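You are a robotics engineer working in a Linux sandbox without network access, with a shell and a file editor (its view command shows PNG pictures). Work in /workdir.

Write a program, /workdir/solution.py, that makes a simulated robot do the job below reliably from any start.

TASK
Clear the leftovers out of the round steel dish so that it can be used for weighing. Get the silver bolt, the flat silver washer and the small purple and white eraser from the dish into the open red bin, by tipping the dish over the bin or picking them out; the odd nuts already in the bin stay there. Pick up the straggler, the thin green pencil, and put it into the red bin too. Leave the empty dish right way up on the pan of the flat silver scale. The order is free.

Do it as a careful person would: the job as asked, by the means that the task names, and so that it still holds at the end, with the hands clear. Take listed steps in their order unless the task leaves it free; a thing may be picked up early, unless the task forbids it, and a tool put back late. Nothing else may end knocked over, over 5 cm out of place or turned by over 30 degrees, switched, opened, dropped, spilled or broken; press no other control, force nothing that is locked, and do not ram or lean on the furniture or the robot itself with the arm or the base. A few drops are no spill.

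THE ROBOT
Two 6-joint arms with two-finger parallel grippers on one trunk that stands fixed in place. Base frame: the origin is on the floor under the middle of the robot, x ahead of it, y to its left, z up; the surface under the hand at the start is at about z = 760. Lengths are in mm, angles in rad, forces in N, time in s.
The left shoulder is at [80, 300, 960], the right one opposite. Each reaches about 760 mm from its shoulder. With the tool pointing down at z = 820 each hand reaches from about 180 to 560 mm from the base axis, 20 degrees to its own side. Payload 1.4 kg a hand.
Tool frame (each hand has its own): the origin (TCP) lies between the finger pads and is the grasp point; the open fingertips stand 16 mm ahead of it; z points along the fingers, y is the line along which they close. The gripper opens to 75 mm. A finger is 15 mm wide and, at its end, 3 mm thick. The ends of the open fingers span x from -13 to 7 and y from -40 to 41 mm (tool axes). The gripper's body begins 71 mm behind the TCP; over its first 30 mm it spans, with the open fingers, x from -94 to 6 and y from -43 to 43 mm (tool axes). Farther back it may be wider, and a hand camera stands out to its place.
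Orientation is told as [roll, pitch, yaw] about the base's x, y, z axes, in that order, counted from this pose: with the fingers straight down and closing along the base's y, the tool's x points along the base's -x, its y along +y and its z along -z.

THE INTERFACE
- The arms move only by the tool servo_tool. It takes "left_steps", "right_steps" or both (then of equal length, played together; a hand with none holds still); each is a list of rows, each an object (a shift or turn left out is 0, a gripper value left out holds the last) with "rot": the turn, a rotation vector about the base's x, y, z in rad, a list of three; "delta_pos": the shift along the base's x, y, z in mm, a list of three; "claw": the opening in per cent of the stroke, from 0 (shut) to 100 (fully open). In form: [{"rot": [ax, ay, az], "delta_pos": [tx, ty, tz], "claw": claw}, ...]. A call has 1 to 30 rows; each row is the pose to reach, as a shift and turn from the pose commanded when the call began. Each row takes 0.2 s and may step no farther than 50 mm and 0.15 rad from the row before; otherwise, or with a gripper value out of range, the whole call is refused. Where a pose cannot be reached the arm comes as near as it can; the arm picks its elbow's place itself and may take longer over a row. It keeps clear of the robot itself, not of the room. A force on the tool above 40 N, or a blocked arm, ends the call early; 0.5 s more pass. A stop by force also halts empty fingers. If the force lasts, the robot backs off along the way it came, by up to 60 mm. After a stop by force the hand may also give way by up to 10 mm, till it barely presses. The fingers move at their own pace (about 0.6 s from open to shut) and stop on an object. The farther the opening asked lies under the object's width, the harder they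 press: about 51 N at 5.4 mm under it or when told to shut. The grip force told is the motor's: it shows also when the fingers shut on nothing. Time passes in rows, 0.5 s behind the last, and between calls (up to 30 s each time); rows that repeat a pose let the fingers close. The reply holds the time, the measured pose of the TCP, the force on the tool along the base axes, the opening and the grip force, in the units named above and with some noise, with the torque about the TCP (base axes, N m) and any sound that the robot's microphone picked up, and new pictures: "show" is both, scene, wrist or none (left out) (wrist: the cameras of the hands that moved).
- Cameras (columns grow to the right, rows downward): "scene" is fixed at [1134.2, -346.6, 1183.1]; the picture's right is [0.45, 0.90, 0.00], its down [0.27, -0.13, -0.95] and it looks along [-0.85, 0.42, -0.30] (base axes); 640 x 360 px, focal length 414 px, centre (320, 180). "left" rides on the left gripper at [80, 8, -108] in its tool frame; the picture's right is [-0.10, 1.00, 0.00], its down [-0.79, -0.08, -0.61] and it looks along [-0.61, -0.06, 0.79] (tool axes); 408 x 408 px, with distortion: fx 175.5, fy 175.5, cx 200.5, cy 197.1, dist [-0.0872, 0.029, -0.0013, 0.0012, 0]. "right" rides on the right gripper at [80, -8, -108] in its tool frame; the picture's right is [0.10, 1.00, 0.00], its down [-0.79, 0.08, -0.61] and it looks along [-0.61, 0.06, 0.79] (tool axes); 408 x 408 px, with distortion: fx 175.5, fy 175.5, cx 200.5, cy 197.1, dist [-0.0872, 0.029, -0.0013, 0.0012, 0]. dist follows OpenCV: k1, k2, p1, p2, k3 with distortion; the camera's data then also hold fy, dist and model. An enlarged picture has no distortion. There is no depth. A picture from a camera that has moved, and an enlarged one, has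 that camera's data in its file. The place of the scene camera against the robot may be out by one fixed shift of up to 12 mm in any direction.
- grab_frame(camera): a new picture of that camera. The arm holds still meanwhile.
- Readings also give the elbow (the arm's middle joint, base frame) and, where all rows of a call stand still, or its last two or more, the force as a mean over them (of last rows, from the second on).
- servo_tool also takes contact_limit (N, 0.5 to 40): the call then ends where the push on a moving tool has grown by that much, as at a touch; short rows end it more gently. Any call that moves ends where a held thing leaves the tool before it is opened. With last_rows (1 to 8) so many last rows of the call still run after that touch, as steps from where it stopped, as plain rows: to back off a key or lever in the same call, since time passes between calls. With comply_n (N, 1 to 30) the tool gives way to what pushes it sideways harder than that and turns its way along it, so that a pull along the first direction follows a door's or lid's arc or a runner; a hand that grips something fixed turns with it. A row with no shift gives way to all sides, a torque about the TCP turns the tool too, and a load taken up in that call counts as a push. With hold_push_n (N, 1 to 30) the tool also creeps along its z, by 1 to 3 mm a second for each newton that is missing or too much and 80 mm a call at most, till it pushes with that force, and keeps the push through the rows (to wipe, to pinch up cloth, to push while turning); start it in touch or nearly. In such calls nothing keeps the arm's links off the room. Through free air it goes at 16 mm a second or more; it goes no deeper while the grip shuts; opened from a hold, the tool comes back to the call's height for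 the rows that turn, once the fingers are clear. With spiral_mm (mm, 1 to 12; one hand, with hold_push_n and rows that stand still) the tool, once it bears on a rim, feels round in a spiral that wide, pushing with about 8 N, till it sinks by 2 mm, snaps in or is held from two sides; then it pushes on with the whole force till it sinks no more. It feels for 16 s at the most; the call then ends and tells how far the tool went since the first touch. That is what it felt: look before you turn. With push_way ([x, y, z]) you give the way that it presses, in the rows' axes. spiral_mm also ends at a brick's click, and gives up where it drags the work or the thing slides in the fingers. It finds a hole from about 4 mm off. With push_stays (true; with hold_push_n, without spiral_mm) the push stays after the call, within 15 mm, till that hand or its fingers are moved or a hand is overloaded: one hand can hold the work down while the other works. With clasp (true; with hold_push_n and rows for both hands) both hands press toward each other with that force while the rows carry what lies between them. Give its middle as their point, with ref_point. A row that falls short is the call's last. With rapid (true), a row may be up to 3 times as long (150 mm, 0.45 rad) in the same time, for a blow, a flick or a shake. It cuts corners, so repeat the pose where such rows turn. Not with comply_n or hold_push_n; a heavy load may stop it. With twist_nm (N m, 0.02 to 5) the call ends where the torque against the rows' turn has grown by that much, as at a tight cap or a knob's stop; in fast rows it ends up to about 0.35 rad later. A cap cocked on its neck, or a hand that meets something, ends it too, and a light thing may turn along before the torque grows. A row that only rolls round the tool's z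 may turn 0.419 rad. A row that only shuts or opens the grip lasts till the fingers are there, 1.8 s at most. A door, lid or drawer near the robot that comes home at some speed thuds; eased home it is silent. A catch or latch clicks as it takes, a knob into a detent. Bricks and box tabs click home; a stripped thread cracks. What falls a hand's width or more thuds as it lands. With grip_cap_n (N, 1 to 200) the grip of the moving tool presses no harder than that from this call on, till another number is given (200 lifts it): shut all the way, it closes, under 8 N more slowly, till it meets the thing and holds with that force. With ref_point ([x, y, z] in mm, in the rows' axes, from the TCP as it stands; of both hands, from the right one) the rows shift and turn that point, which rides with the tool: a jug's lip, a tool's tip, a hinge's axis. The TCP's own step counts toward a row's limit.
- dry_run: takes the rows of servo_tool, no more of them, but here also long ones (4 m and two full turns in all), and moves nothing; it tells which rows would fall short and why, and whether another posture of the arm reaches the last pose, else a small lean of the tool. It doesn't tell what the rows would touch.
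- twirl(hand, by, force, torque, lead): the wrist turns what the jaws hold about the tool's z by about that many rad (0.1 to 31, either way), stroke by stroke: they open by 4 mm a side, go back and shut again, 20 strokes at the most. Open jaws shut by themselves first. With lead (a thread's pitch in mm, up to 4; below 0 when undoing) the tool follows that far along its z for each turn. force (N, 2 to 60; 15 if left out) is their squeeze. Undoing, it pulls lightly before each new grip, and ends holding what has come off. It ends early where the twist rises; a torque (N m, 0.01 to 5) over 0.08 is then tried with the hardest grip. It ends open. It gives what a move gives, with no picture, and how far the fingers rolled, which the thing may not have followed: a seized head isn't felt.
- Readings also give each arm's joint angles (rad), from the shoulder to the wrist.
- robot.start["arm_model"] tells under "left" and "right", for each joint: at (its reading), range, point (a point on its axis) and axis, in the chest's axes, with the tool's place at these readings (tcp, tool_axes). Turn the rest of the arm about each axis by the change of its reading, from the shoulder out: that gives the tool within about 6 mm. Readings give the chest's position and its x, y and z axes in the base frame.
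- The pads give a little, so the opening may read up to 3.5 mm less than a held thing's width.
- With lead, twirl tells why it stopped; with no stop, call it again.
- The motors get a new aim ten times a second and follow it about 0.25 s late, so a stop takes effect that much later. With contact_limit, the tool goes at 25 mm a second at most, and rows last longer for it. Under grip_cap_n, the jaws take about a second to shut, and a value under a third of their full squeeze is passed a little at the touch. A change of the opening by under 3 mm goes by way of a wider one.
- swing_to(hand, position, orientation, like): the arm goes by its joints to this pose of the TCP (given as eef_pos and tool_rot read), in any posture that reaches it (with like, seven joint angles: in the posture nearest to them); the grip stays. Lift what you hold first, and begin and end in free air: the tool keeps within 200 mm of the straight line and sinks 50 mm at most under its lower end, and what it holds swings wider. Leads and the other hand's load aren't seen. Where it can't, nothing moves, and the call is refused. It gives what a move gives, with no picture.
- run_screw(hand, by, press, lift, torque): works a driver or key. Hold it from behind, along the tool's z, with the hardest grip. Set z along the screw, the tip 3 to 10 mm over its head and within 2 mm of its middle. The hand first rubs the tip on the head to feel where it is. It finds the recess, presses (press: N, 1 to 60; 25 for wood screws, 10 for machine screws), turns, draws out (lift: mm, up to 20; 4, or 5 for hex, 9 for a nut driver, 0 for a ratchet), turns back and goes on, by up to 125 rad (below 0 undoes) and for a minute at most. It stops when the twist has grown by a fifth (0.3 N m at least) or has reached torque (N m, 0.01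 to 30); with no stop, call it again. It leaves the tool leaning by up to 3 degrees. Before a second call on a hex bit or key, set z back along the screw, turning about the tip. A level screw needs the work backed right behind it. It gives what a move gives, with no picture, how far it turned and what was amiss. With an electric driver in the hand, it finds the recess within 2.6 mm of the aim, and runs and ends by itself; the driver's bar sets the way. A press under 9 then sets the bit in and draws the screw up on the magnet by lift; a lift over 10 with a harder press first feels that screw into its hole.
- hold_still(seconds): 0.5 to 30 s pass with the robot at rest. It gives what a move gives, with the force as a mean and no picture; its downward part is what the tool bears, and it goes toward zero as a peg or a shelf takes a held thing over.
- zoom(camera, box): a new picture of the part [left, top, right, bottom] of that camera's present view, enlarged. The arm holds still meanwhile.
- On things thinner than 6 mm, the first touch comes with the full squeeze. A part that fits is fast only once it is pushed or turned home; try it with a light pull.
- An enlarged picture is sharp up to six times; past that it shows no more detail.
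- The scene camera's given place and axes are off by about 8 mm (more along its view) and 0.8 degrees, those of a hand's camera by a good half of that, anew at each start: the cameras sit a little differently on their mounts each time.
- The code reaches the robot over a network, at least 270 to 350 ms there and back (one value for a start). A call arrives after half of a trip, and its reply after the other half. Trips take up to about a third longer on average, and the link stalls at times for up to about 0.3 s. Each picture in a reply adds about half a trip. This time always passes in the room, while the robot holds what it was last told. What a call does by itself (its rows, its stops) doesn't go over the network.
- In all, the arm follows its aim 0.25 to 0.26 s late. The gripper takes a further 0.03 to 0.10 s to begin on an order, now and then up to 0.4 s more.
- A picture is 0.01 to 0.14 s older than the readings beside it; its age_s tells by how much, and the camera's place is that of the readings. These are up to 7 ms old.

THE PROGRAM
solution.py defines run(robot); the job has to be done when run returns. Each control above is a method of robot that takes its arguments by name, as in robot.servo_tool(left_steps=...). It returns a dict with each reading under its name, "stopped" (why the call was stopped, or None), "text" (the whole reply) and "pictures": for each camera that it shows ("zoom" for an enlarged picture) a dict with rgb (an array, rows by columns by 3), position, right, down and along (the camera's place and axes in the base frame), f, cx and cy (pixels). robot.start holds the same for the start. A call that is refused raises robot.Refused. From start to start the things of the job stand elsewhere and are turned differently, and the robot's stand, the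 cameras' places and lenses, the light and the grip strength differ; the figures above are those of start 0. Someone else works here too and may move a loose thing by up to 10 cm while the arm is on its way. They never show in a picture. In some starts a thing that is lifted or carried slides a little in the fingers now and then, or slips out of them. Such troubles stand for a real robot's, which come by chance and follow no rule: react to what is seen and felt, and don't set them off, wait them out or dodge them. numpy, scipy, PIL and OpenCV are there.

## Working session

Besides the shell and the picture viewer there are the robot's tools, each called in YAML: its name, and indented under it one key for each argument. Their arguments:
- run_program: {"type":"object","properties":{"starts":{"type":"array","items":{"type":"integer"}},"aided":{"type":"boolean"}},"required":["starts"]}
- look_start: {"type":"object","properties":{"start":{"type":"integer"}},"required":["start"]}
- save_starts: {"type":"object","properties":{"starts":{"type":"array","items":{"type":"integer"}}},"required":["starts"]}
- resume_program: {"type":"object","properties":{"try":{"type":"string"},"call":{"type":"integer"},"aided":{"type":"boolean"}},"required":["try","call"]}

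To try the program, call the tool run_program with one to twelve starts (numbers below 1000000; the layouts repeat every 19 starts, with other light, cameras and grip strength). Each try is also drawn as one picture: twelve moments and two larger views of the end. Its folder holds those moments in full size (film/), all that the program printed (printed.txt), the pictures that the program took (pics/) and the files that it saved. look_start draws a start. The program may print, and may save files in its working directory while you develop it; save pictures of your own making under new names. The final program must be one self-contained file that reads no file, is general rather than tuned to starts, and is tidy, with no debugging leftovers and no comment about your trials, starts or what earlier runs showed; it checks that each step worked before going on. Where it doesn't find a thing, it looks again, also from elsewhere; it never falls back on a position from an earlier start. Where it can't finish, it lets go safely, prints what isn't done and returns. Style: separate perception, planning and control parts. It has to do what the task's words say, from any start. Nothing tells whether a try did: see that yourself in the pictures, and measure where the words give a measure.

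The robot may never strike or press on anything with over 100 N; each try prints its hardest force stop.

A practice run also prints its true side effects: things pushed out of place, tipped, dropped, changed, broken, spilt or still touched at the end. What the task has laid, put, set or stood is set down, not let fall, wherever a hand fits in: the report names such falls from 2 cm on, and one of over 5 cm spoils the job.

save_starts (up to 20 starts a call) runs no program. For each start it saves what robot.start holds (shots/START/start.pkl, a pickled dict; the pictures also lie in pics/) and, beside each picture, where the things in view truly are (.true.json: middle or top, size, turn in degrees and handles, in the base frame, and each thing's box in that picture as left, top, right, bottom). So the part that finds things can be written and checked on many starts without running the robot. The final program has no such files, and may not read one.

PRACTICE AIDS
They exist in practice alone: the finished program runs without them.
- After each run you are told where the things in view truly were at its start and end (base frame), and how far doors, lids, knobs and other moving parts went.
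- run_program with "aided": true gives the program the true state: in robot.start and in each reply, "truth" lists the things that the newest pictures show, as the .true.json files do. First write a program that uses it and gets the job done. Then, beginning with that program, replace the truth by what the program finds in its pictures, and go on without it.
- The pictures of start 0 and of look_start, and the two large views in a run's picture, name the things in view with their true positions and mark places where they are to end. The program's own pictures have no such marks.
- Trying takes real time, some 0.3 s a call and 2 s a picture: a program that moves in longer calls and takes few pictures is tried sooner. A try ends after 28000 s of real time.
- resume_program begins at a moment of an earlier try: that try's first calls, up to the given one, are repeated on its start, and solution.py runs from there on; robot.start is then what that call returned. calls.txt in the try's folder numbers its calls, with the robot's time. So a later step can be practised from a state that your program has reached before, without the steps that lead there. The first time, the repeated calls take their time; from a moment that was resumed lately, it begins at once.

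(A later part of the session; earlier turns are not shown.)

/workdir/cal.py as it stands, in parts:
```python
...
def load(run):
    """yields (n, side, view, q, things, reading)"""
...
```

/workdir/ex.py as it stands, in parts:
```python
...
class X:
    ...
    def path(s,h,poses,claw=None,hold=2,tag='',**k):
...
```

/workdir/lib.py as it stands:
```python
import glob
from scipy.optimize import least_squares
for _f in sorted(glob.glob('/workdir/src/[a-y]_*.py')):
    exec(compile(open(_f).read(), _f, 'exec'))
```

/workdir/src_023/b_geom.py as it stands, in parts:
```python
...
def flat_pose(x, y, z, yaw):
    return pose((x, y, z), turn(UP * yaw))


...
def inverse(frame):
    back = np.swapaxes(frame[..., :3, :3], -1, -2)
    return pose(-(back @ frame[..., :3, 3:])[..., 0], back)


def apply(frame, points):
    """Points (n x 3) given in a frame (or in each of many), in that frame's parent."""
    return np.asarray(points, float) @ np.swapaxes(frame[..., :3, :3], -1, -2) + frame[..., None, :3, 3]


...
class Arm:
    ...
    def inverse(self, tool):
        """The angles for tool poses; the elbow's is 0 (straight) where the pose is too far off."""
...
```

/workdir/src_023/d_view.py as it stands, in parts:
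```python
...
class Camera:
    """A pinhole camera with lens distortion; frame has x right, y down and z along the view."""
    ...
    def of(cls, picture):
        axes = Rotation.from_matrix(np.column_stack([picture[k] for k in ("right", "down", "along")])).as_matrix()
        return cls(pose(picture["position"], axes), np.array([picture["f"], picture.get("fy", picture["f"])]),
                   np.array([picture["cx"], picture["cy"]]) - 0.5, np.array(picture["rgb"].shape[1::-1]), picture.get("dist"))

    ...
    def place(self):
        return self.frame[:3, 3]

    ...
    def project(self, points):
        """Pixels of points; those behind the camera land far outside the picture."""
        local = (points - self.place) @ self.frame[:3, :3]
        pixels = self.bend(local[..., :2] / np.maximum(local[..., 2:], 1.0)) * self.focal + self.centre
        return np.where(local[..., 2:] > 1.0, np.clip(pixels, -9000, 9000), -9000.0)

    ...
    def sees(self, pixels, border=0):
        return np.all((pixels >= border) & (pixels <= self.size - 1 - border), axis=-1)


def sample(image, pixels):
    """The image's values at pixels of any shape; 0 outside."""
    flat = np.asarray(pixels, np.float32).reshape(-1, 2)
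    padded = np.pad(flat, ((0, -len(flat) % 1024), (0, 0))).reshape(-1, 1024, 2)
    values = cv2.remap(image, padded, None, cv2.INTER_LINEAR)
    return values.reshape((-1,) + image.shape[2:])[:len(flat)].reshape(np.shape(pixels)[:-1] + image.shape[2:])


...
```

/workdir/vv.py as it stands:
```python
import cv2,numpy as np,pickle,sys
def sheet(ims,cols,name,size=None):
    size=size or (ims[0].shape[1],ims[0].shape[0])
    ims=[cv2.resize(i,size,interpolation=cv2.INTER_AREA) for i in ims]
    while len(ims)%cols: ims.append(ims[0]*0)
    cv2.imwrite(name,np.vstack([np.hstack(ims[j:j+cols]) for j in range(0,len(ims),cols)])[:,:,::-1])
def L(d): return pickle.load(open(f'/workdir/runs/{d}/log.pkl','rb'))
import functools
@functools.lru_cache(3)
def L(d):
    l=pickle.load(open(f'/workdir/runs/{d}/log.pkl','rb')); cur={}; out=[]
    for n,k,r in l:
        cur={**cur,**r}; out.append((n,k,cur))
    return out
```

run_program:
  starts: [130,131,132,133,134,135,136,137,138,139]

```text
start 130: the program ran to its end; ended at 258 s after 98 calls; force stops 0; side effects: none; picture: runs/023_start130/film.png
truly, at the start (base frame, mm): bolt middle [555.0, 164.0, 783.0], turned -90.0 degrees; parts bin middle [484.0, 479.0, 822.0], turned 147.0 degrees; eraser middle [487.0, 164.0, 780.0], turned -90.0 degrees; washer middle [523.0, 164.0, 775.0], turned -90.0 degrees; pencil middle [550.0, 42.0, 764.0], turned 6.0 degrees; steel parts dish middle [520.0, 164.0, 781.0], turned -90.0 degrees; kitchen scale pan top [518.0, -136.0, 778.0], turned -90.0 degrees; kitchen scale tare button middle [414.0, -191.0, 779.0], slid to -0.0 (shut 0.0, open 2.0); kitchen scale middle [500.0, -136.0, 769.0], turned -90.0 degrees; nut middle [524.0, 478.0, 768.0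], turned -106.0 degrees; nut middle [496.0, 495.0, 768.0], turned -93.0 degrees; nut middle [463.0, 510.0, 768.0], turned -75.0 degrees; nut middle [541.0, 506.0, 768.0], turned -76.0 degrees; nut middle [517.0, 527.0, 768.0], turned -70.0 degrees; nut middle [488.0, 542.0, 768.0], turned -75.0 degrees; marker pen middle [665.0, 304.0, 769.0], turned -82.0 degrees
truly, at the end (base frame, mm): parts bin middle [484.0, 479.0, 822.0], turned 147.0 degrees; steel parts dish middle [521.0, -137.0, 799.0], turned -114.0 degrees; kitchen scale pan top [518.0, -136.0, 778.0], turned -90.0 degrees; kitchen scale tare button middle [414.0, -191.0, 779.0], slid to -0.0 (shut 0.0, open 2.0)
truly, parts that move: kitchen scale tare button slides from 0 (shut) to 2 (open) mm: -0 at the start, -0 to -0 on the way, -0 at the end; rig speed dial turns from -50 (shut) to 50 (open) degrees: -50 at the start, -50 to -50 on the way, -50 at the end; rig power switch turns from 0 (shut) to 90 (open) degrees: 0 at the start, 0 to 0 on the way, 0 at the end; flywheel guard turns from 0 (shut) to 92 (open) degrees: -0 at the start, -0 to -0 on the way, -0 at the end; flywheel turns from 0 (shut) to 360 (open) degrees: 0 at the start, 0 to 0 on the way, 0 at the end; servo button slides from 0 (shut) to 4 (open) mm: -0 at the start, -0 to -0 on the way, -0 at the end; upright button slides from 0 (shut) to 4 (open) mm: -0 at the start, -0 to -0 on the way, -0 at the end; console power switch turns from 0 (shut) to 90 (open) degrees: 0 at the start, 0 to 0 on the way, 0 at the end

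start 131: the program ran to its end; ended at 386 s after 161 calls; force stops 0; side effects: pencil was let fall 2 cm into its place; picture: runs/023_start131/film.png
truly, at the start (base frame, mm): bolt middle [549.0, 10.0, 783.0], turned -90.0 degrees; parts bin middle [416.0, 260.0, 822.0], turned 34.0 degrees; eraser middle [481.0, 10.0, 780.0], turned -90.0 degrees; washer middle [517.0, 10.0, 775.0], turned -90.0 degrees; pencil middle [509.0, -108.0, 764.0], turned 166.0 degrees; steel parts dish middle [514.0, 10.0, 781.0], turned -90.0 degrees; kitchen scale pan top [512.0, -290.0, 778.0], turned -90.0 degrees; kitchen scale tare button middle [408.0, -345.0, 779.0], slid to -0.0 (shut 0.0, open 2.0); nut middle [376.0, 260.0, 768.0], turned 137.0 degrees; nut middle [426.0, 243.0, 768.0], turned 155.0 degrees; nut middle [453.0, 267.0, 768.0], turned 172.0 degrees; nut middle [399.0, 224.0, 768.0], turned 141.0 degrees; kitchen scale middle [494.0, -290.0, 769.0], turned -90.0 degrees; nut middle [472.0, 233.0, 768.0], turned 172.0 degrees; nut middle [448.0, 211.0, 768.0], turned 177.0 degrees; nut middle [419.0, 197.0, 768.0], turned 171.0 degrees
truly, at the end (base frame, mm): parts bin middle [416.0, 260.0, 822.0], turned 34.0 degrees; steel parts dish middle [512.0, -291.0, 799.0], turned 174.0 degrees; kitchen scale pan top [512.0, -290.0, 778.0], turned -90.0 degrees; kitchen scale tare button middle [408.0, -345.0, 779.0], slid to -0.0 (shut 0.0, open 2.0); kitchen scale middle [494.0, -290.0, 769.0], turned -90.0 degrees
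truly, parts that move: kitchen scale tare button slides from 0 (shut) to 2 (open) mm: -0 at the start, -0 to -0 on the way, -0 at the end; upright button slides from 0 (shut) to 4 (open) mm: -0 at the start, -0 to -0 on the way, -0 at the end; rig speed dial turns from -50 (shut) to 50 (open) degrees: -50 at the start, -50 to -50 on the way, -50 at the end; rig power switch turns from 0 (shut) to 90 (open) degrees: 0 at the start, 0 to 0 on the way, 0 at the end; console power switch turns from 0 (shut) to 90 (open) degrees: 0 at the start, 0 to 0 on the way, 0 at the end; run button slides from 0 (shut) to 4 (open) mm: -0 at the start, -0 to -0 on the way, -0 at the end; joint selector turns from -68 (shut) to 68 (open) degrees: -67.5 at the start, -67.5 to -67.5 on the way, -67.5 at the end; park button slides from 0 (shut) to 4 (open) mm: -0 at the start, -0 to -0 on the way, -0 at the end

start 132: the program ran to its end; ended at 230 s after 97 calls; force stops 0; side effects: none; picture: runs/023_start132/film.png
truly, at the start (base frame, mm): bolt middle [555.0, 168.0, 783.0], turned -90.0 degrees; parts bin middle [480.0, 447.0, 822.0], turned 4.0 degrees; eraser middle [487.0, 168.0, 780.0], turned -90.0 degrees; washer middle [523.0, 168.0, 775.0], turned -90.0 degrees; pencil middle [432.0, 24.0, 764.0], turned -28.0 degrees; steel parts dish middle [520.0, 168.0, 781.0], turned -90.0 degrees; kitchen scale pan top [518.0, -132.0, 778.0], turned -90.0 degrees; kitchen scale tare button middle [414.0, -187.0, 779.0], slid to -0.0 (shut 0.0, open 2.0); kitchen scale middle [500.0, -132.0, 769.0], turned -90.0 degrees; marker pen middle [665.0, 308.0, 769.0], turned -82.0 degrees; marker pen middle [715.0, 298.0, 769.0], turned -94.0 degrees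; park button middle [708.0, -604.0, 814.0], slid to -0.0 (shut 0.0, open 4.0); square peg middle [815.0, -157.0, 797.0], turned -85.0 degrees
truly, at the end (base frame, mm): bolt middle [444.0, 489.0, 770.0], turned 149.0 degrees; parts bin middle [479.0, 448.0, 822.0], turned 4.0 degrees; eraser middle [483.0, 471.0, 770.0], turned -98.0 degrees; washer middle [455.0, 517.0, 765.0], turned 101.0 degrees; pencil middle [502.0, 453.0, 768.0], turned 90.0 degrees; steel parts dish middle [523.0, -125.0, 799.0], turned 156.0 degrees; kitchen scale pan top [518.0, -132.0, 778.0], turned -90.0 degrees; nut middle [438.0, 462.0, 768.0], turned 106.0 degrees; nut middle [447.0, 424.0, 768.0], turned 111.0 degrees; nut middle [450.0, 391.0, 768.0], turned 141.0 degrees; nut middle [480.0, 428.0, 768.0], turned 124.0 degrees; nut middle [482.0, 389.0, 768.0], turned 146.0 degrees; nut middle [515.0, 435.0, 768.0], turned 142.0 degrees; nut middle [515.0, 395.0, 768.0], turned 142.0 degrees; kitchen scale tare button middle [414.0, -187.0, 779.0], slid to -0.0 (shut 0.0, open 2.0)
truly, parts that move: kitchen scale tare button slides from 0 (shut) to 2 (open) mm: -0 at the start, -0 to -0 on the way, -0 at the end; park button slides from 0 (shut) to 4 (open) mm: -0 at the start, -0 to -0 on the way, -0 at the end; rig speed dial turns from -50 (shut) to 50 (open) degrees: -50 at the start, -50 to -50 on the way, -50 at the end; rig power switch turns from 0 (shut) to 90 (open) degrees: 0 at the start, 0 to 0 on the way, 0 at the end; flywheel guard turns from 0 (shut) to 92 (open) degrees: -0 at the start, -0 to -0 on the way, -0 at the end; flywheel turns from 0 (shut) to 360 (open) degrees: 0 at the start, 0 to 0 on the way, 0 at the end; servo button slides from 0 (shut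) to 4 (open) mm: -0 at the start, -0 to -0 on the way, -0 at the end; upright button slides from 0 (shut) to 4 (open) mm: -0 at the start, -0 to -0 on the way, -0 at the end

start 133: the program ran to its end; ended at 205 s after 88 calls; force stops 0; side effects: none; picture: runs/023_start133/film.png
truly, at the start (base frame, mm): bolt middle [555.0, 126.0, 783.0], turned -90.0 degrees; parts bin middle [475.0, 352.0, 822.0], turned -147.0 degrees; eraser middle [487.0, 126.0, 780.0], turned -90.0 degrees; washer middle [523.0, 126.0, 775.0], turned -90.0 degrees; pencil middle [509.0, -26.0, 764.0], turned 16.0 degrees; steel parts dish middle [520.0, 126.0, 781.0], turned -90.0 degrees; kitchen scale pan top [518.0, -174.0, 778.0], turned -90.0 degrees; kitchen scale tare button middle [414.0, -229.0, 779.0], slid to -0.0 (shut 0.0, open 2.0); kitchen scale middle [500.0, -174.0, 769.0], turned -90.0 degrees; marker pen middle [665.0, 266.0, 769.0], turned -82.0 degrees; run button middle [708.0, -552.0, 814.0], slid to -0.0 (shut 0.0, open 4.0); console power switch middle [779.0, -455.0, 821.0], turned to 0.0 degrees (shut 0.0, open 90.0); marker pen middle [715.0, 256.0, 769.0], turned -94.0 degrees; square peg middle [815.0, -199.0, 797.0], turned -85.0 degrees; park button middle [708.0, -604.0, 814.0], slid to -0.0 (shut 0.0, open 4.0); joint selector middle [775.0, -528.0, 821.0], turned to -67.5 degrees (shut -68.0, open 68.0)
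truly, at the end (base frame, mm): bolt middle [523.0, 288.0, 773.0], turned 39.0 degrees; parts bin middle [475.0, 352.0, 822.0], turned -147.0 degrees; eraser middle [505.0, 256.0, 775.0], turned -165.0 degrees; washer middle [504.0, 336.0, 765.0], turned 112.0 degrees; pencil middle [481.0, 365.0, 772.0], turned -75.0 degrees; steel parts dish middle [519.0, -171.0, 799.0], turned -165.0 degrees; kitchen scale pan top [518.0, -174.0, 778.0], turned -90.0 degrees; nut middle [420.0, 381.0, 768.0], turned -9.0 degrees; nut middle [445.0, 402.0, 768.0], turned -5.0 degrees; nut middle [474.0, 415.0, 768.0], turned -10.0 degrees; nut middle [466.0, 369.0, 768.0], turned -27.0 degrees; nut middle [493.0, 388.0, 768.0], turned -40.0 degrees; kitchen scale tare button middle [414.0, -229.0, 779.0], slid to -0.0 (shut 0.0, open 2.0); nut middle [516.0, 352.0, 768.0], turned -43.0 degrees
truly, parts that move: kitchen scale tare button slides from 0 (shut) to 2 (open) mm: -0 at the start, -0 to -0 on the way, -0 at the end; run button slides from 0 (shut) to 4 (open) mm: -0 at the start, -0 to -0 on the way, -0 at the end; console power switch turns from 0 (shut) to 90 (open) degrees: 0 at the start, 0 to 0 on the way, 0 at the end; park button slides from 0 (shut) to 4 (open) mm: -0 at the start, -0 to -0 on the way, -0 at the end; joint selector turns from -68 (shut) to 68 (open) degrees: -67.5 at the start, -67.5 to -67.5 on the way, -67.5 at the end; rig speed dial turns from -50 (shut) to 50 (open) degrees: -50 at the start, -50 to -50 on the way, -50 at the end; servo button slides from 0 (shut) to 4 (open) mm: -0 at the start, -0 to -0 on the way, -0 at the end

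start 134: the program ran to its end; ended at 206 s after 83 calls; force stops 0; side effects: none; picture: runs/023_start134/film.png
truly, at the start (base frame, mm): bolt middle [555.0, 180.0, 783.0], turned -90.0 degrees; parts bin middle [483.0, 402.0, 822.0], turned 1.0 degrees; eraser middle [487.0, 180.0, 780.0], turned -90.0 degrees; washer middle [523.0, 180.0, 775.0], turned -90.0 degrees; pencil middle [426.0, 14.0, 764.0], turned 159.0 degrees; steel parts dish middle [520.0, 180.0, 781.0], turned -90.0 degrees; kitchen scale pan top [518.0, -120.0, 778.0], turned -90.0 degrees; kitchen scale tare button middle [414.0, -175.0, 779.0], slid to -0.0 (shut 0.0, open 2.0); kitchen scale middle [500.0, -120.0, 769.0], turned -90.0 degrees; marker pen middle [665.0, 320.0, 769.0], turned -82.0 degrees; console power switch middle [779.0, -455.0, 821.0], turned to 0.0 degrees (shut 0.0, open 90.0); marker pen middle [715.0, 310.0, 769.0], turned -94.0 degrees; park button middle [708.0, -604.0, 814.0], slid to -0.0 (shut 0.0, open 4.0)
truly, at the end (base frame, mm): bolt middle [438.0, 398.0, 770.0], turned -106.0 degrees; parts bin middle [483.0, 402.0, 822.0], turned 1.0 degrees; eraser middle [473.0, 482.0, 773.0], turned 22.0 degrees; washer middle [447.0, 499.0, 765.0], turned 6.0 degrees; pencil middle [480.0, 390.0, 775.0], turned -93.0 degrees; steel parts dish middle [520.0, -125.0, 799.0], turned 161.0 degrees; kitchen scale pan top [518.0, -120.0, 778.0], turned -90.0 degrees; nut middle [463.0, 422.0, 768.0], turned 98.0 degrees; nut middle [453.0, 377.0, 768.0], turned 117.0 degrees; nut middle [450.0, 348.0, 768.0], turned 137.0 degrees; nut middle [482.0, 383.0, 768.0], turned 121.0 degrees; nut middle [482.0, 343.0, 768.0], turned 143.0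 degrees; nut middle [517.0, 388.0, 768.0], turned 138.0 degrees; nut middle [515.0, 348.0, 768.0], turned 139.0 degrees; kitchen scale tare button middle [414.0, -175.0, 779.0], slid to -0.0 (shut 0.0, open 2.0)
truly, parts that move: kitchen scale tare button slides from 0 (shut) to 2 (open) mm: -0 at the start, -0 to -0 on the way, -0 at the end; console power switch turns from 0 (shut) to 90 (open) degrees: 0 at the start, 0 to 0 on the way, 0 at the end; park button slides from 0 (shut) to 4 (open) mm: -0 at the start, -0 to -0 on the way, -0 at the end; rig speed dial turns from -50 (shut) to 50 (open) degrees: -50 at the start, -50 to -50 on the way, -50 at the end; rig power switch turns from 0 (shut) to 90 (open) degrees: 0 at the start, 0 to 0 on the way, 0 at the end; servo button slides from 0 (shut) to 4 (open) mm: -0 at the start, -0 to -0 on the way, -0 at the end; upright button slides from 0 (shut) to 4 (open) mm: -0 at the start, -0 to -0 on the way, -0 at the end

start 135: the program ran to its end; ended at 335 s after 148 calls; force stops 0; side effects: none; picture: runs/023_start135/film.png
truly, at the start (base frame, mm): bolt middle [594.0, 60.0, 783.0], turned -90.0 degrees; parts bin middle [448.0, 322.0, 822.0], turned -25.0 degrees; eraser middle [526.0, 60.0, 780.0], turned -90.0 degrees; washer middle [562.0, 60.0, 775.0], turned -90.0 degrees; pencil middle [509.0, -41.0, 764.0], turned 2.0 degrees; steel parts dish middle [559.0, 60.0, 781.0], turned -90.0 degrees; kitchen scale pan top [557.0, -240.0, 778.0], turned -90.0 degrees; nut middle [395.0, 287.0, 768.0], turned 112.0 degrees; nut middle [408.0, 318.0, 768.0], turned 82.0 degrees; kitchen scale tare button middle [453.0, -295.0, 779.0], slid to -0.0 (shut 0.0, open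 2.0); nut middle [422.0, 269.0, 768.0], turned 118.0 degrees; nut middle [439.0, 305.0, 768.0], turned 95.0 degrees; nut middle [427.0, 357.0, 768.0], turned 78.0 degrees; nut middle [453.0, 260.0, 768.0], turned 113.0 degrees; nut middle [473.0, 294.0, 768.0], turned 113.0 degrees; kitchen scale middle [539.0, -240.0, 769.0], turned -90.0 degrees
truly, at the end (base frame, mm): bolt middle [474.0, 344.0, 770.0], turned -168.0 degrees; parts bin middle [446.0, 323.0, 822.0], turned -24.0 degrees; eraser middle [473.0, 324.0, 774.0], turned -172.0 degrees; washer middle [520.0, 363.0, 765.0], turned 35.0 degrees; pencil middle [444.0, 284.0, 776.0], turned 27.0 degrees; steel parts dish middle [555.0, -240.0, 799.0], turned -141.0 degrees; kitchen scale pan top [557.0, -240.0, 778.0], turned -90.0 degrees; nut middle [420.0, 356.0, 768.0], turned 78.0 degrees; nut middle [407.0, 318.0, 768.0], turned 83.0 degrees; nut middle [394.0, 287.0, 768.0], turned 112.0 degrees; nut middle [437.0, 305.0, 768.0], turned 96.0 degrees; nut middle [421.0, 270.0, 768.0], turned 118.0 degrees; kitchen scale tare button middle [453.0, -295.0, 779.0], slid to -0.0 (shut 0.0, open 2.0); nut middle [472.0, 295.0, 768.0], turned 113.0 degrees; nut middle [453.0, 260.0, 768.0], turned 114.0 degrees
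truly, parts that move: kitchen scale tare button slides from 0 (shut) to 2 (open) mm: -0 at the start, -0 to -0 on the way, -0 at the end; servo button slides from 0 (shut) to 4 (open) mm: -0 at the start, -0 to -0 on the way, -0 at the end; rig speed dial turns from -50 (shut) to 50 (open) degrees: -50 at the start, -50 to -50 on the way, -50 at the end; park button slides from 0 (shut) to 4 (open) mm: -0 at the start, -0 to -0 on the way, -0 at the end; jog minus button slides from 0 (shut) to 4 (open) mm: -0 at the start, -0 to -0 on the way, -0 at the end; upright button slides from 0 (shut) to 4 (open) mm: -0 at the start, -0 to -0 on the way, -0 at the end; console power switch turns from 0 (shut) to 90 (open) degrees: 0 at the start, 0 to 0 on the way, 0 at the end; joint selector turns from -68 (shut) to 68 (open) degrees: -67.5 at the start, -67.5 to -67.5 on the way, -67.5 at the end
setback: the dish slipped out

start 136: the program ran to its end; ended at 274 s after 113 calls; force stops 0; side effects: none; picture: runs/023_start136/film.png
truly, at the start (base frame, mm): bolt middle [586.0, 110.0, 783.0], turned -90.0 degrees; parts bin middle [492.0, 378.0, 822.0], turned -125.0 degrees; eraser middle [518.0, 110.0, 780.0], turned -90.0 degrees; washer middle [554.0, 110.0, 775.0], turned -90.0 degrees; pencil middle [529.0, -41.0, 764.0], turned 8.0 degrees; steel parts dish middle [551.0, 110.0, 781.0], turned -90.0 degrees; kitchen scale pan top [549.0, -190.0, 778.0], turned -90.0 degrees; kitchen scale tare button middle [445.0, -245.0, 779.0], slid to -0.0 (shut 0.0, open 2.0); kitchen scale middle [531.0, -190.0, 769.0], turned -90.0 degrees; servo button middle [708.0, -400.0, 814.0], slid to -0.0 (shut 0.0, open 4.0); console power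 switch middle [779.0, -405.0, 821.0], turned to 0.0 degrees (shut 0.0, open 90.0); park button middle [708.0, -554.0, 814.0], slid to -0.0 (shut 0.0, open 4.0); marker pen middle [696.0, 250.0, 769.0], turned -82.0 degrees; joint selector middle [775.0, -478.0, 821.0], turned to -67.5 degrees (shut -68.0, open 68.0); jog minus button middle [765.0, -548.0, 814.0], slid to -0.0 (shut 0.0, open 4.0)
truly, at the end (base frame, mm): parts bin middle [492.0, 378.0, 822.0], turned -125.0 degrees; eraser middle [541.0, 330.0, 770.0], turned 162.0 degrees; pencil middle [493.0, 377.0, 774.0], turned -28.0 degrees; steel parts dish middle [547.0, -189.0, 799.0], turned -79.0 degrees; kitchen scale pan top [549.0, -190.0, 778.0], turned -90.0 degrees; nut middle [429.0, 383.0, 768.0], turned 13.0 degrees; nut middle [445.0, 412.0, 768.0], turned 18.0 degrees; nut middle [466.0, 436.0, 768.0], turned 12.0 degrees; nut middle [477.0, 390.0, 768.0], turned -4.0 degrees; nut middle [494.0, 418.0, 768.0], turned -18.0 degrees; kitchen scale tare button middle [445.0, -245.0, 779.0], slid to -0.0 (shut 0.0, open 2.0); nut middle [530.0, 392.0, 768.0], turned -22.0 degrees
truly, parts that move: kitchen scale tare button slides from 0 (shut) to 2 (open) mm: -0 at the start, -0 to -0 on the way, -0 at the end; servo button slides from 0 (shut) to 4 (open) mm: -0 at the start, -0 to -0 on the way, -0 at the end; console power switch turns from 0 (shut) to 90 (open) degrees: 0 at the start, 0 to 0 on the way, 0 at the end; park button slides from 0 (shut) to 4 (open) mm: -0 at the start, -0 to -0 on the way, -0 at the end; joint selector turns from -68 (shut) to 68 (open) degrees: -67.5 at the start, -67.5 to -67.5 on the way, -67.5 at the end; jog minus button slides from 0 (shut) to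 4 (open) mm: -0 at the start, -0 to -0 on the way, -0 at the end; rig speed dial turns from -50 (shut) to 50 (open) degrees: -50 at the start, -50 to -50 on the way, -50 at the end; rig power switch turns from 0 (shut) to 90 (open) degrees: 0 at the start, 0 to 0 on the way, 0 at the end

start 137: the program ran to its end; ended at 213 s after 84 calls; force stops 0; side effects: none; picture: runs/023_start137/film.png
truly, at the start (base frame, mm): bolt middle [505.0, 228.0, 783.0], turned -90.0 degrees; parts bin middle [411.0, 496.0, 822.0], turned 122.0 degrees; eraser middle [437.0, 228.0, 780.0], turned -90.0 degrees; washer middle [473.0, 228.0, 775.0], turned -90.0 degrees; pencil middle [411.0, 75.0, 764.0], turned 29.0 degrees; steel parts dish middle [470.0, 228.0, 781.0], turned -90.0 degrees; kitchen scale pan top [468.0, -72.0, 778.0], turned -90.0 degrees; kitchen scale tare button middle [364.0, -127.0, 779.0], slid to -0.0 (shut 0.0, open 2.0); nut middle [428.0, 505.0, 768.0], turned -118.0 degrees; marker pen middle [615.0, 368.0, 769.0], turned -82.0 degrees; kitchen scale middle [450.0, -72.0, 769.0], turned -90.0 degrees; nut middle [406.0, 533.0, 768.0], turned -101.0 degrees; nut middle [462.0, 526.0, 768.0], turned -96.0 degrees; nut middle [441.0, 551.0, 768.0], turned -100.0 degrees; servo button middle [658.0, -400.0, 814.0], slid to -0.0 (shut 0.0, open 4.0); marker pen middle [665.0, 358.0, 769.0], turned -94.0 degrees
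truly, at the end (base frame, mm): bolt middle [343.0, 461.0, 773.0], turned -108.0 degrees; parts bin middle [411.0, 496.0, 822.0], turned 122.0 degrees; eraser middle [368.0, 415.0, 775.0], turned 0.0 degrees; washer middle [366.0, 464.0, 765.0], turned 8.0 degrees; pencil middle [429.0, 512.0, 775.0], turned 7.0 degrees; steel parts dish middle [477.0, -64.0, 799.0], turned -165.0 degrees; nut middle [405.0, 533.0, 768.0], turned -101.0 degrees; nut middle [409.0, 455.0, 768.0], turned -135.0 degrees; nut middle [428.0, 505.0, 768.0], turned -118.0 degrees; nut middle [446.0, 478.0, 768.0], turned -131.0 degrees; nut middle [441.0, 551.0, 768.0], turned -100.0 degrees; nut middle [461.0, 525.0, 768.0], turned -96.0 degrees; nut middle [474.0, 496.0, 768.0], turned -102.0 degrees
truly, parts that move: kitchen scale tare button slides from 0 (shut) to 2 (open) mm: -0 at the start, -0 to -0 on the way, -0 at the end; servo button slides from 0 (shut) to 4 (open) mm: -0 at the start, -0 to -0 on the way, -0 at the end; upright button slides from 0 (shut) to 4 (open) mm: -0 at the start, -0 to -0 on the way, -0 at the end; run button slides from 0 (shut) to 4 (open) mm: -0 at the start, -0 to -0 on the way, -0 at the end; rig speed dial turns from -50 (shut) to 50 (open) degrees: -50 at the start, -50 to -50 on the way, -50 at the end; rig power switch turns from 0 (shut) to 90 (open) degrees: 0 at the start, 0 to 0 on the way, 0 at the end

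start 138: the program ran to its end; ended at 330 s after 146 calls; force stops 0; side effects: none; picture: runs/023_start138/film.png
truly, at the start (base frame, mm): bolt middle [555.0, 33.0, 783.0], turned -90.0 degrees; parts bin middle [459.0, 374.0, 822.0], turned -153.0 degrees; eraser middle [487.0, 33.0, 780.0], turned -90.0 degrees; washer middle [523.0, 33.0, 775.0], turned -90.0 degrees; pencil middle [497.0, -125.0, 764.0], turned 159.0 degrees; steel parts dish middle [520.0, 33.0, 781.0], turned -90.0 degrees; kitchen scale pan top [518.0, -267.0, 778.0], turned -90.0 degrees; kitchen scale tare button middle [414.0, -322.0, 779.0], slid to -0.0 (shut 0.0, open 2.0); kitchen scale middle [500.0, -267.0, 769.0], turned -90.0 degrees; marker pen middle [665.0, 173.0, 769.0], turned -82.0 degrees; run button middle [708.0, -552.0, 814.0], slid to -0.0 (shut 0.0, open 4.0); square peg middle [815.0, -292.0, 797.0], turned -85.0 degrees; park button middle [708.0, -604.0, 814.0], slid to -0.0 (shut 0.0, open 4.0); square peg middle [823.0, -222.0, 797.0], turned -92.0 degrees; joint selector middle [775.0, -528.0, 821.0], turned to -67.5 degrees (shut -68.0, open 68.0); marker pen middle [715.0, 163.0, 769.0], turned -94.0 degrees
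truly, at the end (base frame, mm): bolt middle [472.0, 380.0, 773.0], turned -132.0 degrees; parts bin middle [460.0, 373.0, 822.0], turned -153.0 degrees; eraser middle [454.0, 290.0, 770.0], turned 124.0 degrees; washer middle [486.0, 303.0, 765.0], turned 132.0 degrees; pencil middle [456.0, 387.0, 768.0], turned 94.0 degrees; steel parts dish middle [525.0, -266.0, 799.0], turned -147.0 degrees; kitchen scale pan top [518.0, -267.0, 778.0], turned -90.0 degrees; nut middle [407.0, 408.0, 768.0], turned -15.0 degrees; nut middle [435.0, 427.0, 768.0], turned -11.0 degrees; nut middle [422.0, 372.0, 768.0], turned -16.0 degrees; nut middle [444.0, 389.0, 768.0], turned -26.0 degrees; nut middle [465.0, 437.0, 768.0], turned -17.0 degrees; kitchen scale tare button middle [414.0, -322.0, 779.0], slid to -0.0 (shut 0.0, open 2.0); nut middle [475.0, 412.0, 768.0], turned -57.0 degrees; nut middle [499.0, 368.0, 768.0], turned -51.0 degrees; kitchen scale middle [500.0, -267.0, 769.0], turned -90.0 degrees
truly, parts that move: kitchen scale tare button slides from 0 (shut) to 2 (open) mm: -0 at the start, -0 to -0 on the way, -0 at the end; run button slides from 0 (shut) to 4 (open) mm: -0 at the start, -0 to -0 on the way, -0 at the end; park button slides from 0 (shut) to 4 (open) mm: -0 at the start, -0 to -0 on the way, -0 at the end; joint selector turns from -68 (shut) to 68 (open) degrees: -67.5 at the start, -67.5 to -67.5 on the way, -67.5 at the end; servo button slides from 0 (shut) to 4 (open) mm: -0 at the start, -0 to -0 on the way, -0 at the end; rig speed dial turns from -50 (shut) to 50 (open) degrees: -50 at the start, -50 to -50 on the way, -50 at the end; jog minus button slides from 0 (shut) to 4 (open) mm: -0 at the start, -0 to -0 on the way, -0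 at the end; upright button slides from 0 (shut) to 4 (open) mm: -0 at the start, -0 to -0 on the way, -0 at the end
setback: the dish has slid in the fingers

start 139: the program ran to its end; ended at 387 s after 173 calls; force stops 0; side effects: none; picture: runs/023_start139/film.png
truly, at the start (base frame, mm): bolt middle [555.0, 89.0, 783.0], turned -90.0 degrees; parts bin middle [493.0, 298.0, 822.0], turned -114.0 degrees; eraser middle [487.0, 89.0, 780.0], turned -90.0 degrees; washer middle [523.0, 89.0, 775.0], turned -90.0 degrees; pencil middle [439.0, -48.0, 764.0], turned -179.0 degrees; steel parts dish middle [520.0, 89.0, 781.0], turned -90.0 degrees; kitchen scale pan top [518.0, -211.0, 778.0], turned -90.0 degrees; kitchen scale tare button middle [414.0, -266.0, 779.0], slid to -0.0 (shut 0.0, open 2.0); nut middle [431.0, 291.0, 768.0], turned 24.0 degrees; nut middle [440.0, 323.0, 768.0], turned 29.0 degrees; kitchen scale middle [500.0, -211.0, 769.0], turned -90.0 degrees; nut middle [457.0, 350.0, 768.0], turned 23.0 degrees; nut middle [465.0, 273.0, 768.0], turned 24.0 degrees; nut middle [476.0, 307.0, 768.0], turned 7.0 degrees; nut middle [488.0, 338.0, 768.0], turned -7.0 degrees; nut middle [527.0, 319.0, 768.0], turned -11.0 degrees
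truly, at the end (base frame, mm): parts bin middle [493.0, 297.0, 822.0], turned -114.0 degrees; steel parts dish middle [526.0, -205.0, 799.0], turned -161.0 degrees; kitchen scale pan top [518.0, -211.0, 778.0], turned -90.0 degrees; kitchen scale tare button middle [414.0, -266.0, 779.0], slid to -0.0 (shut 0.0, open 2.0)
truly, parts that move: kitchen scale tare button slides from 0 (shut) to 2 (open) mm: -0 at the start, -0 to -0 on the way, -0 at the end; rig speed dial turns from -50 (shut) to 50 (open) degrees: -50 at the start, -50 to -50 on the way, -50 at the end; rig power switch turns from 0 (shut) to 90 (open) degrees: 0 at the start, 0 to 0 on the way, 0 at the end; flywheel guard turns from 0 (shut) to 92 (open) degrees: -0 at the start, -0 to -0 on the way, -0 at the end; upright button slides from 0 (shut) to 4 (open) mm: -0 at the start, -0 to -0 on the way, -0 at the end; console power switch turns from 0 (shut) to 90 (open) degrees: 0 at the start, 0 to 0 on the way, 0 at the end; run button slides from 0 (shut) to 4 (open) mm: -0 at the start, -0 to -0 on the way, -0 at the end; servo button slides from 0 (shut) to 4 (open) mm: -0 at the start, -0 to -0 on the way, -0 at the end
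setback: the pencil has moved
```

```bash
cd /workdir && python binv.py 023_start130 484 479 147 023_start131 416 260 34 023_start136 492 378 -125 023_start139 493 297 -114
```

```text
(no output)
```

View /workdir/v/a.png

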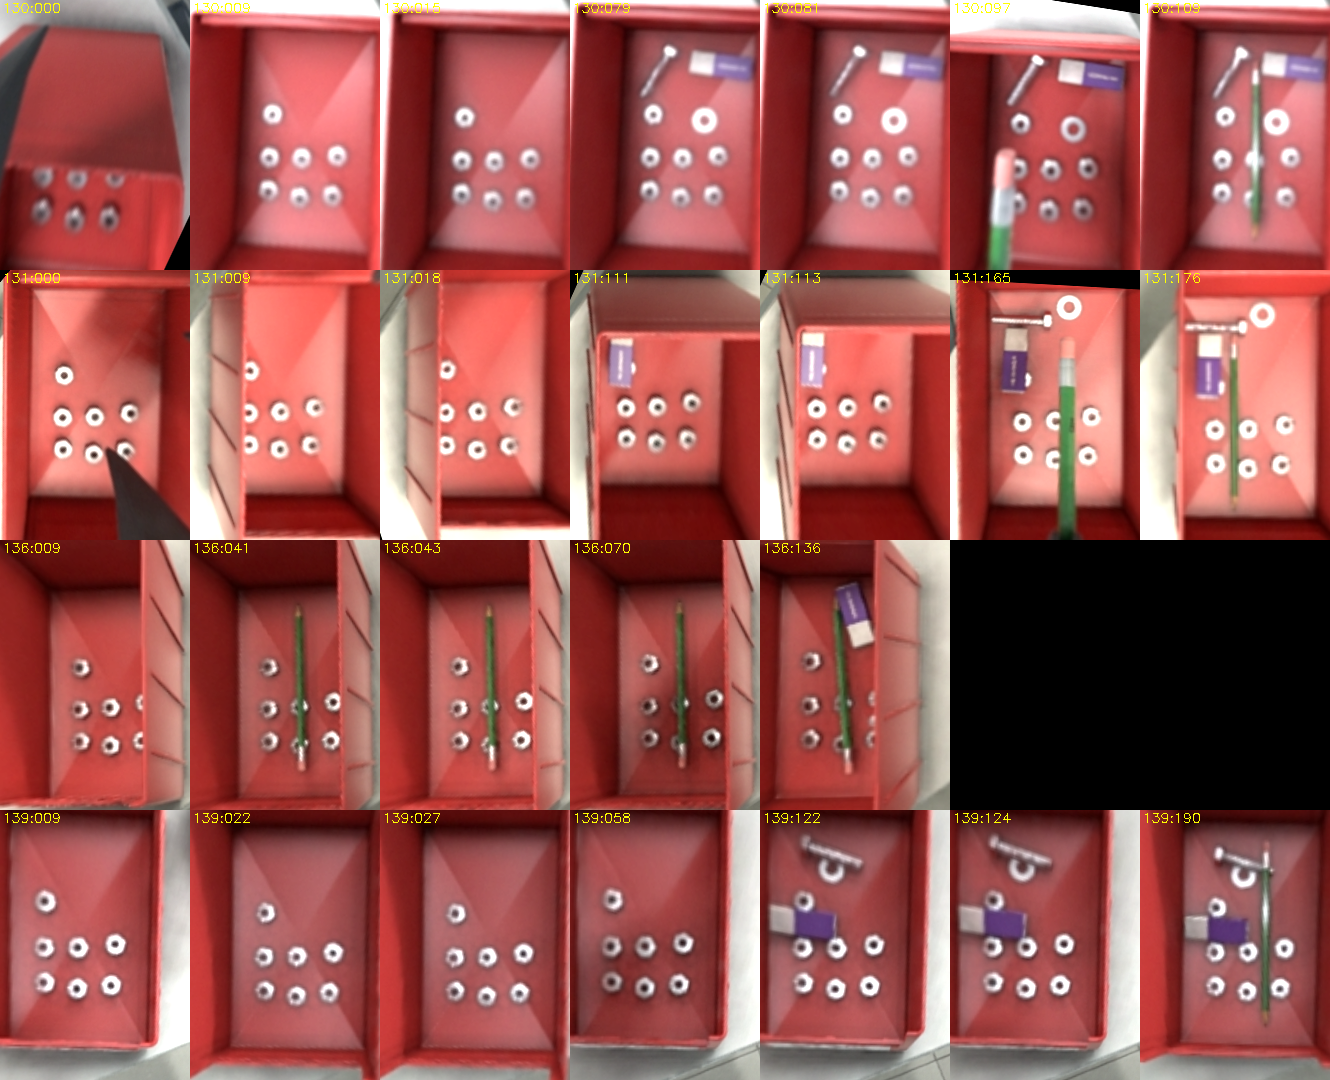

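```bash
cd /workdir && ls runs/023_start136/pics | grep png | tr '\n' ' '; ls runs/023_start136/film; python - <<'EOF'
from lib import *
from vv import *
import json,os
run='023_start136'; B=flat_pose(492,378,760,np.radians(-125)); ims=[]
for f in sorted(glob.glob(f'runs/{run}/pics/*.png')):
    n=int(os.path.basename(f)[:3])
    if n<68: continue
    j=json.load(open(f[:-3]+'json')); rgb=cv2.imread(f)[:,:,::-1].copy(); j['rgb']=rgb
    if 'f' not in j: j['f']=j.get('fx')
    cam=Camera.of(j); e=apply(inverse(B),cam.place[None])[0]
    X,Y=np.meshgrid(np.arange(-95,95,.7),np.arange(135,-135,-.7)); px=cam.project(apply(B,np.stack([X,Y,X*0+8],-1)))
    if cam.sees(px).mean()<.5: continue
    im=np.clip(sample(rgb,px).astype(float)*1.4,0,255).astype(np.uint8); cv2.putText(im,os.path.basename(f),(2,12),0,.45,(255,255,0)); ims.append(im)
sheet(ims,6,'v/a.png')
EOF
```

```text
000_left.png 000_right.png 000_scene.png 006_scene.png 009_left.png 011_left.png 014_left.png 017_left.png 024_left.png 028_left.png 041_left.png 043_left.png 046_left.png 049_left.png 052_left.png 054_left.png 064_left.png 067_left.png 068_left.png 070_left.png 073_left.png 074_left.png 084_left.png 086_left.png 096_right.png 099_right.png 102_right.png 106_right.png 115_right.png 117_right.png 118_right.png 126_right.png 129_right.png 131_scene.png 134_left.png 136_left.png 00_0s.png
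01_25s.png
02_39s.png
03_62s.png
04_85s.png
05_101s.png
06_127s.png
07_149s.png
08_183s.png
09_217s.png
10_247s.png
11_274s.png
```

View /workdir/v/a.png

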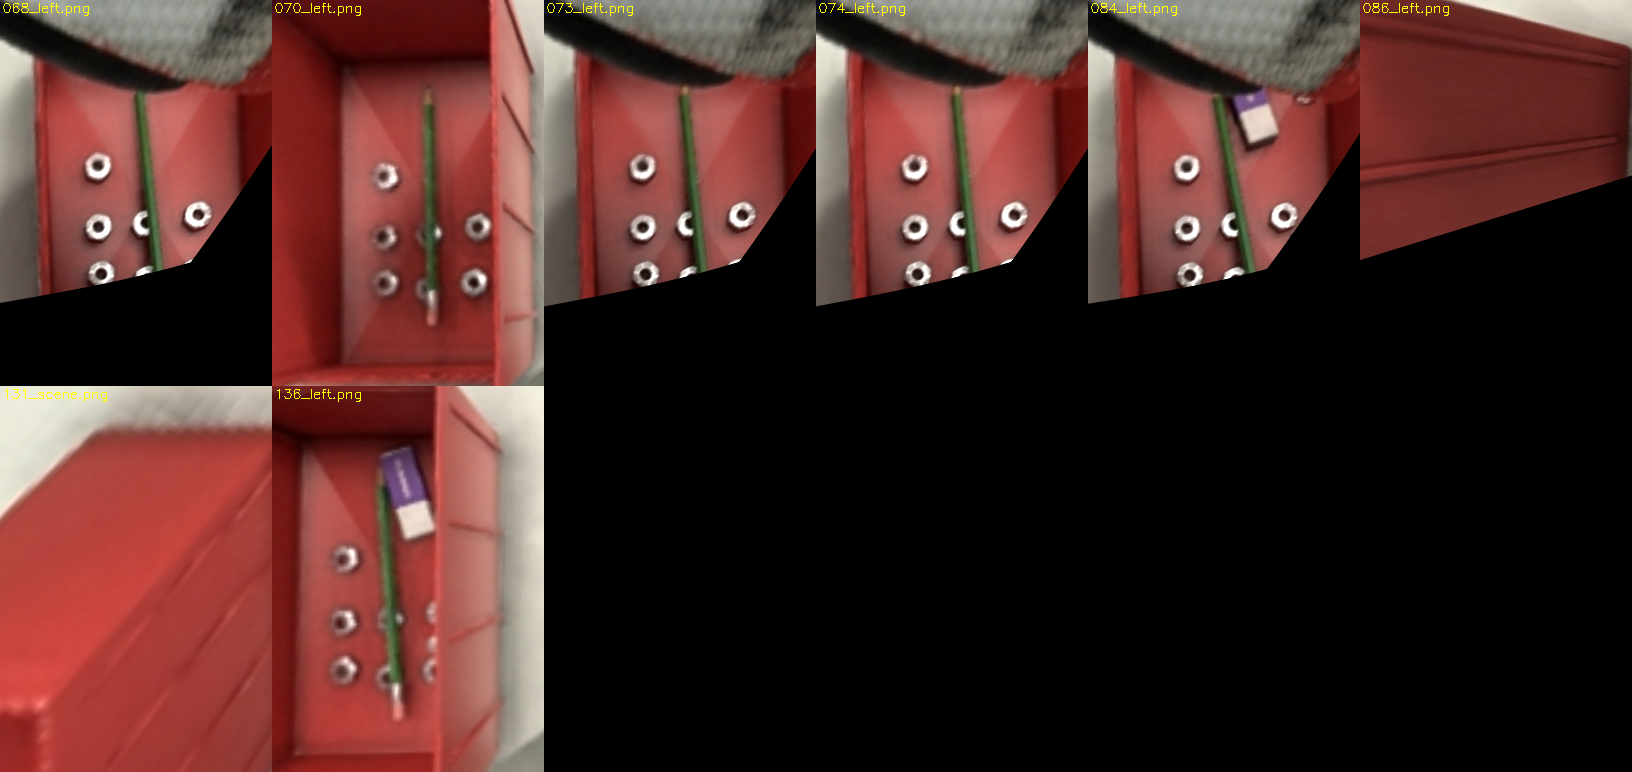

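View /workdir/runs/023_start136/film.png

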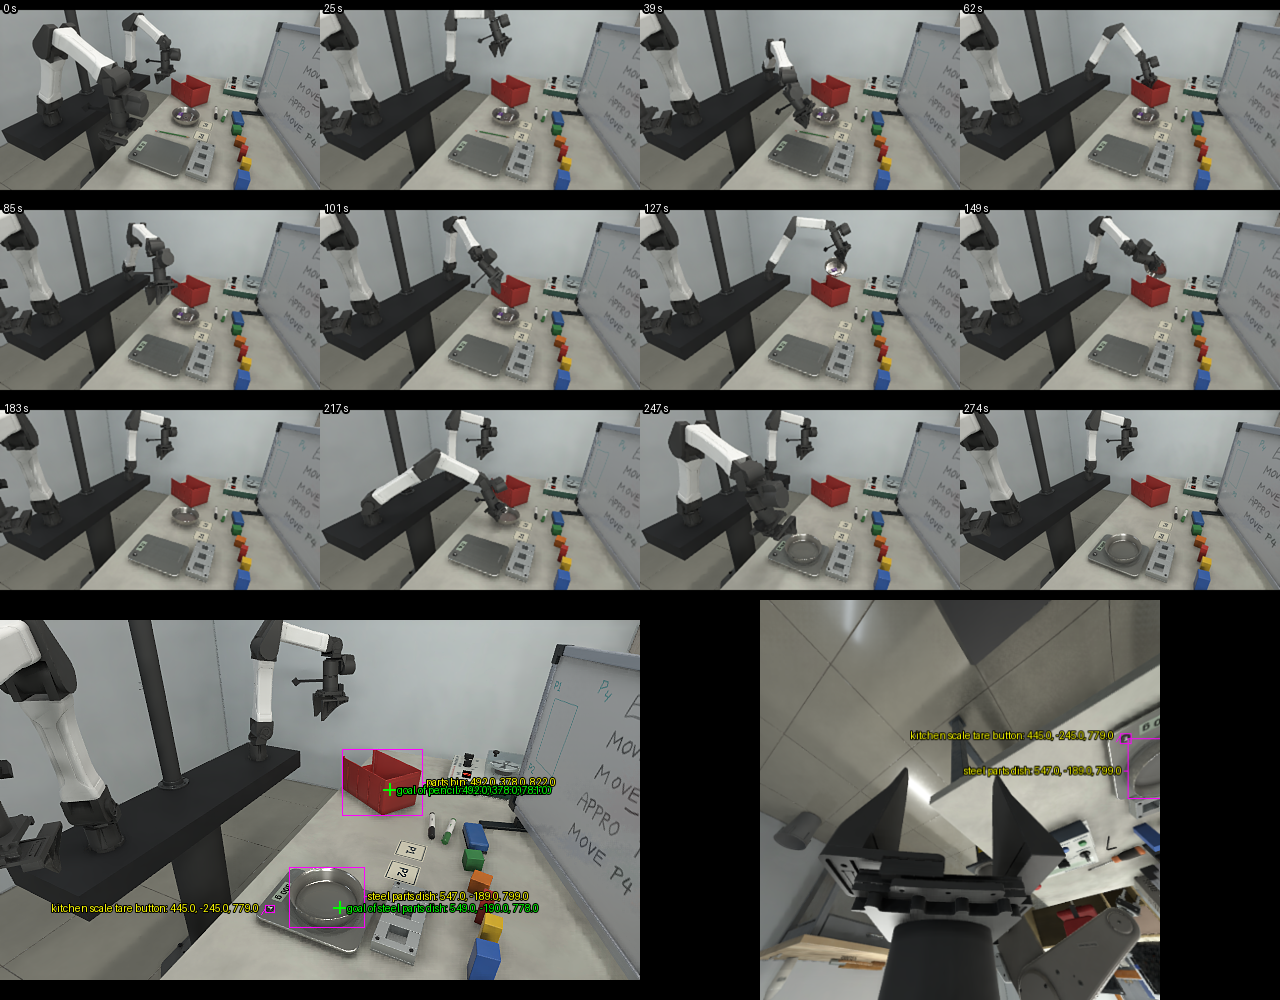

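```bash
cd /workdir && python - <<'EOF'
from lib import *
from vv import *
import json,os
run='023_start136'; B=flat_pose(492,378,760,np.radians(-125)); ims=[]
for n,c in (('074',(50,55)),('084',(50,55)),('070',(42,-40)),('136',(30,-40))):
    f=f'runs/{run}/pics/{n}_left.png'; j=json.load(open(f[:-3]+'json')); rgb=cv2.imread(f)[:,:,::-1].copy(); j['rgb']=rgb; j.setdefault('f',j.get('fx'))
    u,v=Camera.of(j).project(apply(B,[(*c,8)]))[0]
    im=cv2.getRectSubPix(rgb,(80,80),(float(u),float(v))); im=cv2.resize(np.clip(im*1.4,0,255).astype(np.uint8),None,fx=5,fy=5,interpolation=cv2.INTER_CUBIC); cv2.putText(im,n,(2,14),0,.5,(255,255,0)); ims.append(im)
for n in ('084','086'): ims.append(cv2.imread(f'runs/{run}/pics/{n}_left.png')[4:404,4:404,::-1].copy())
ims.append(cv2.imread(f'runs/{run}/pics/136_left.png')[4:404,4:404,::-1].copy()); ims.append(cv2.imread(f'runs/{run}/pics/129_right.png')[4:404,4:404,::-1].copy())
sheet(ims,4,'v/a.png')
EOF
```

```text
(no output)
```

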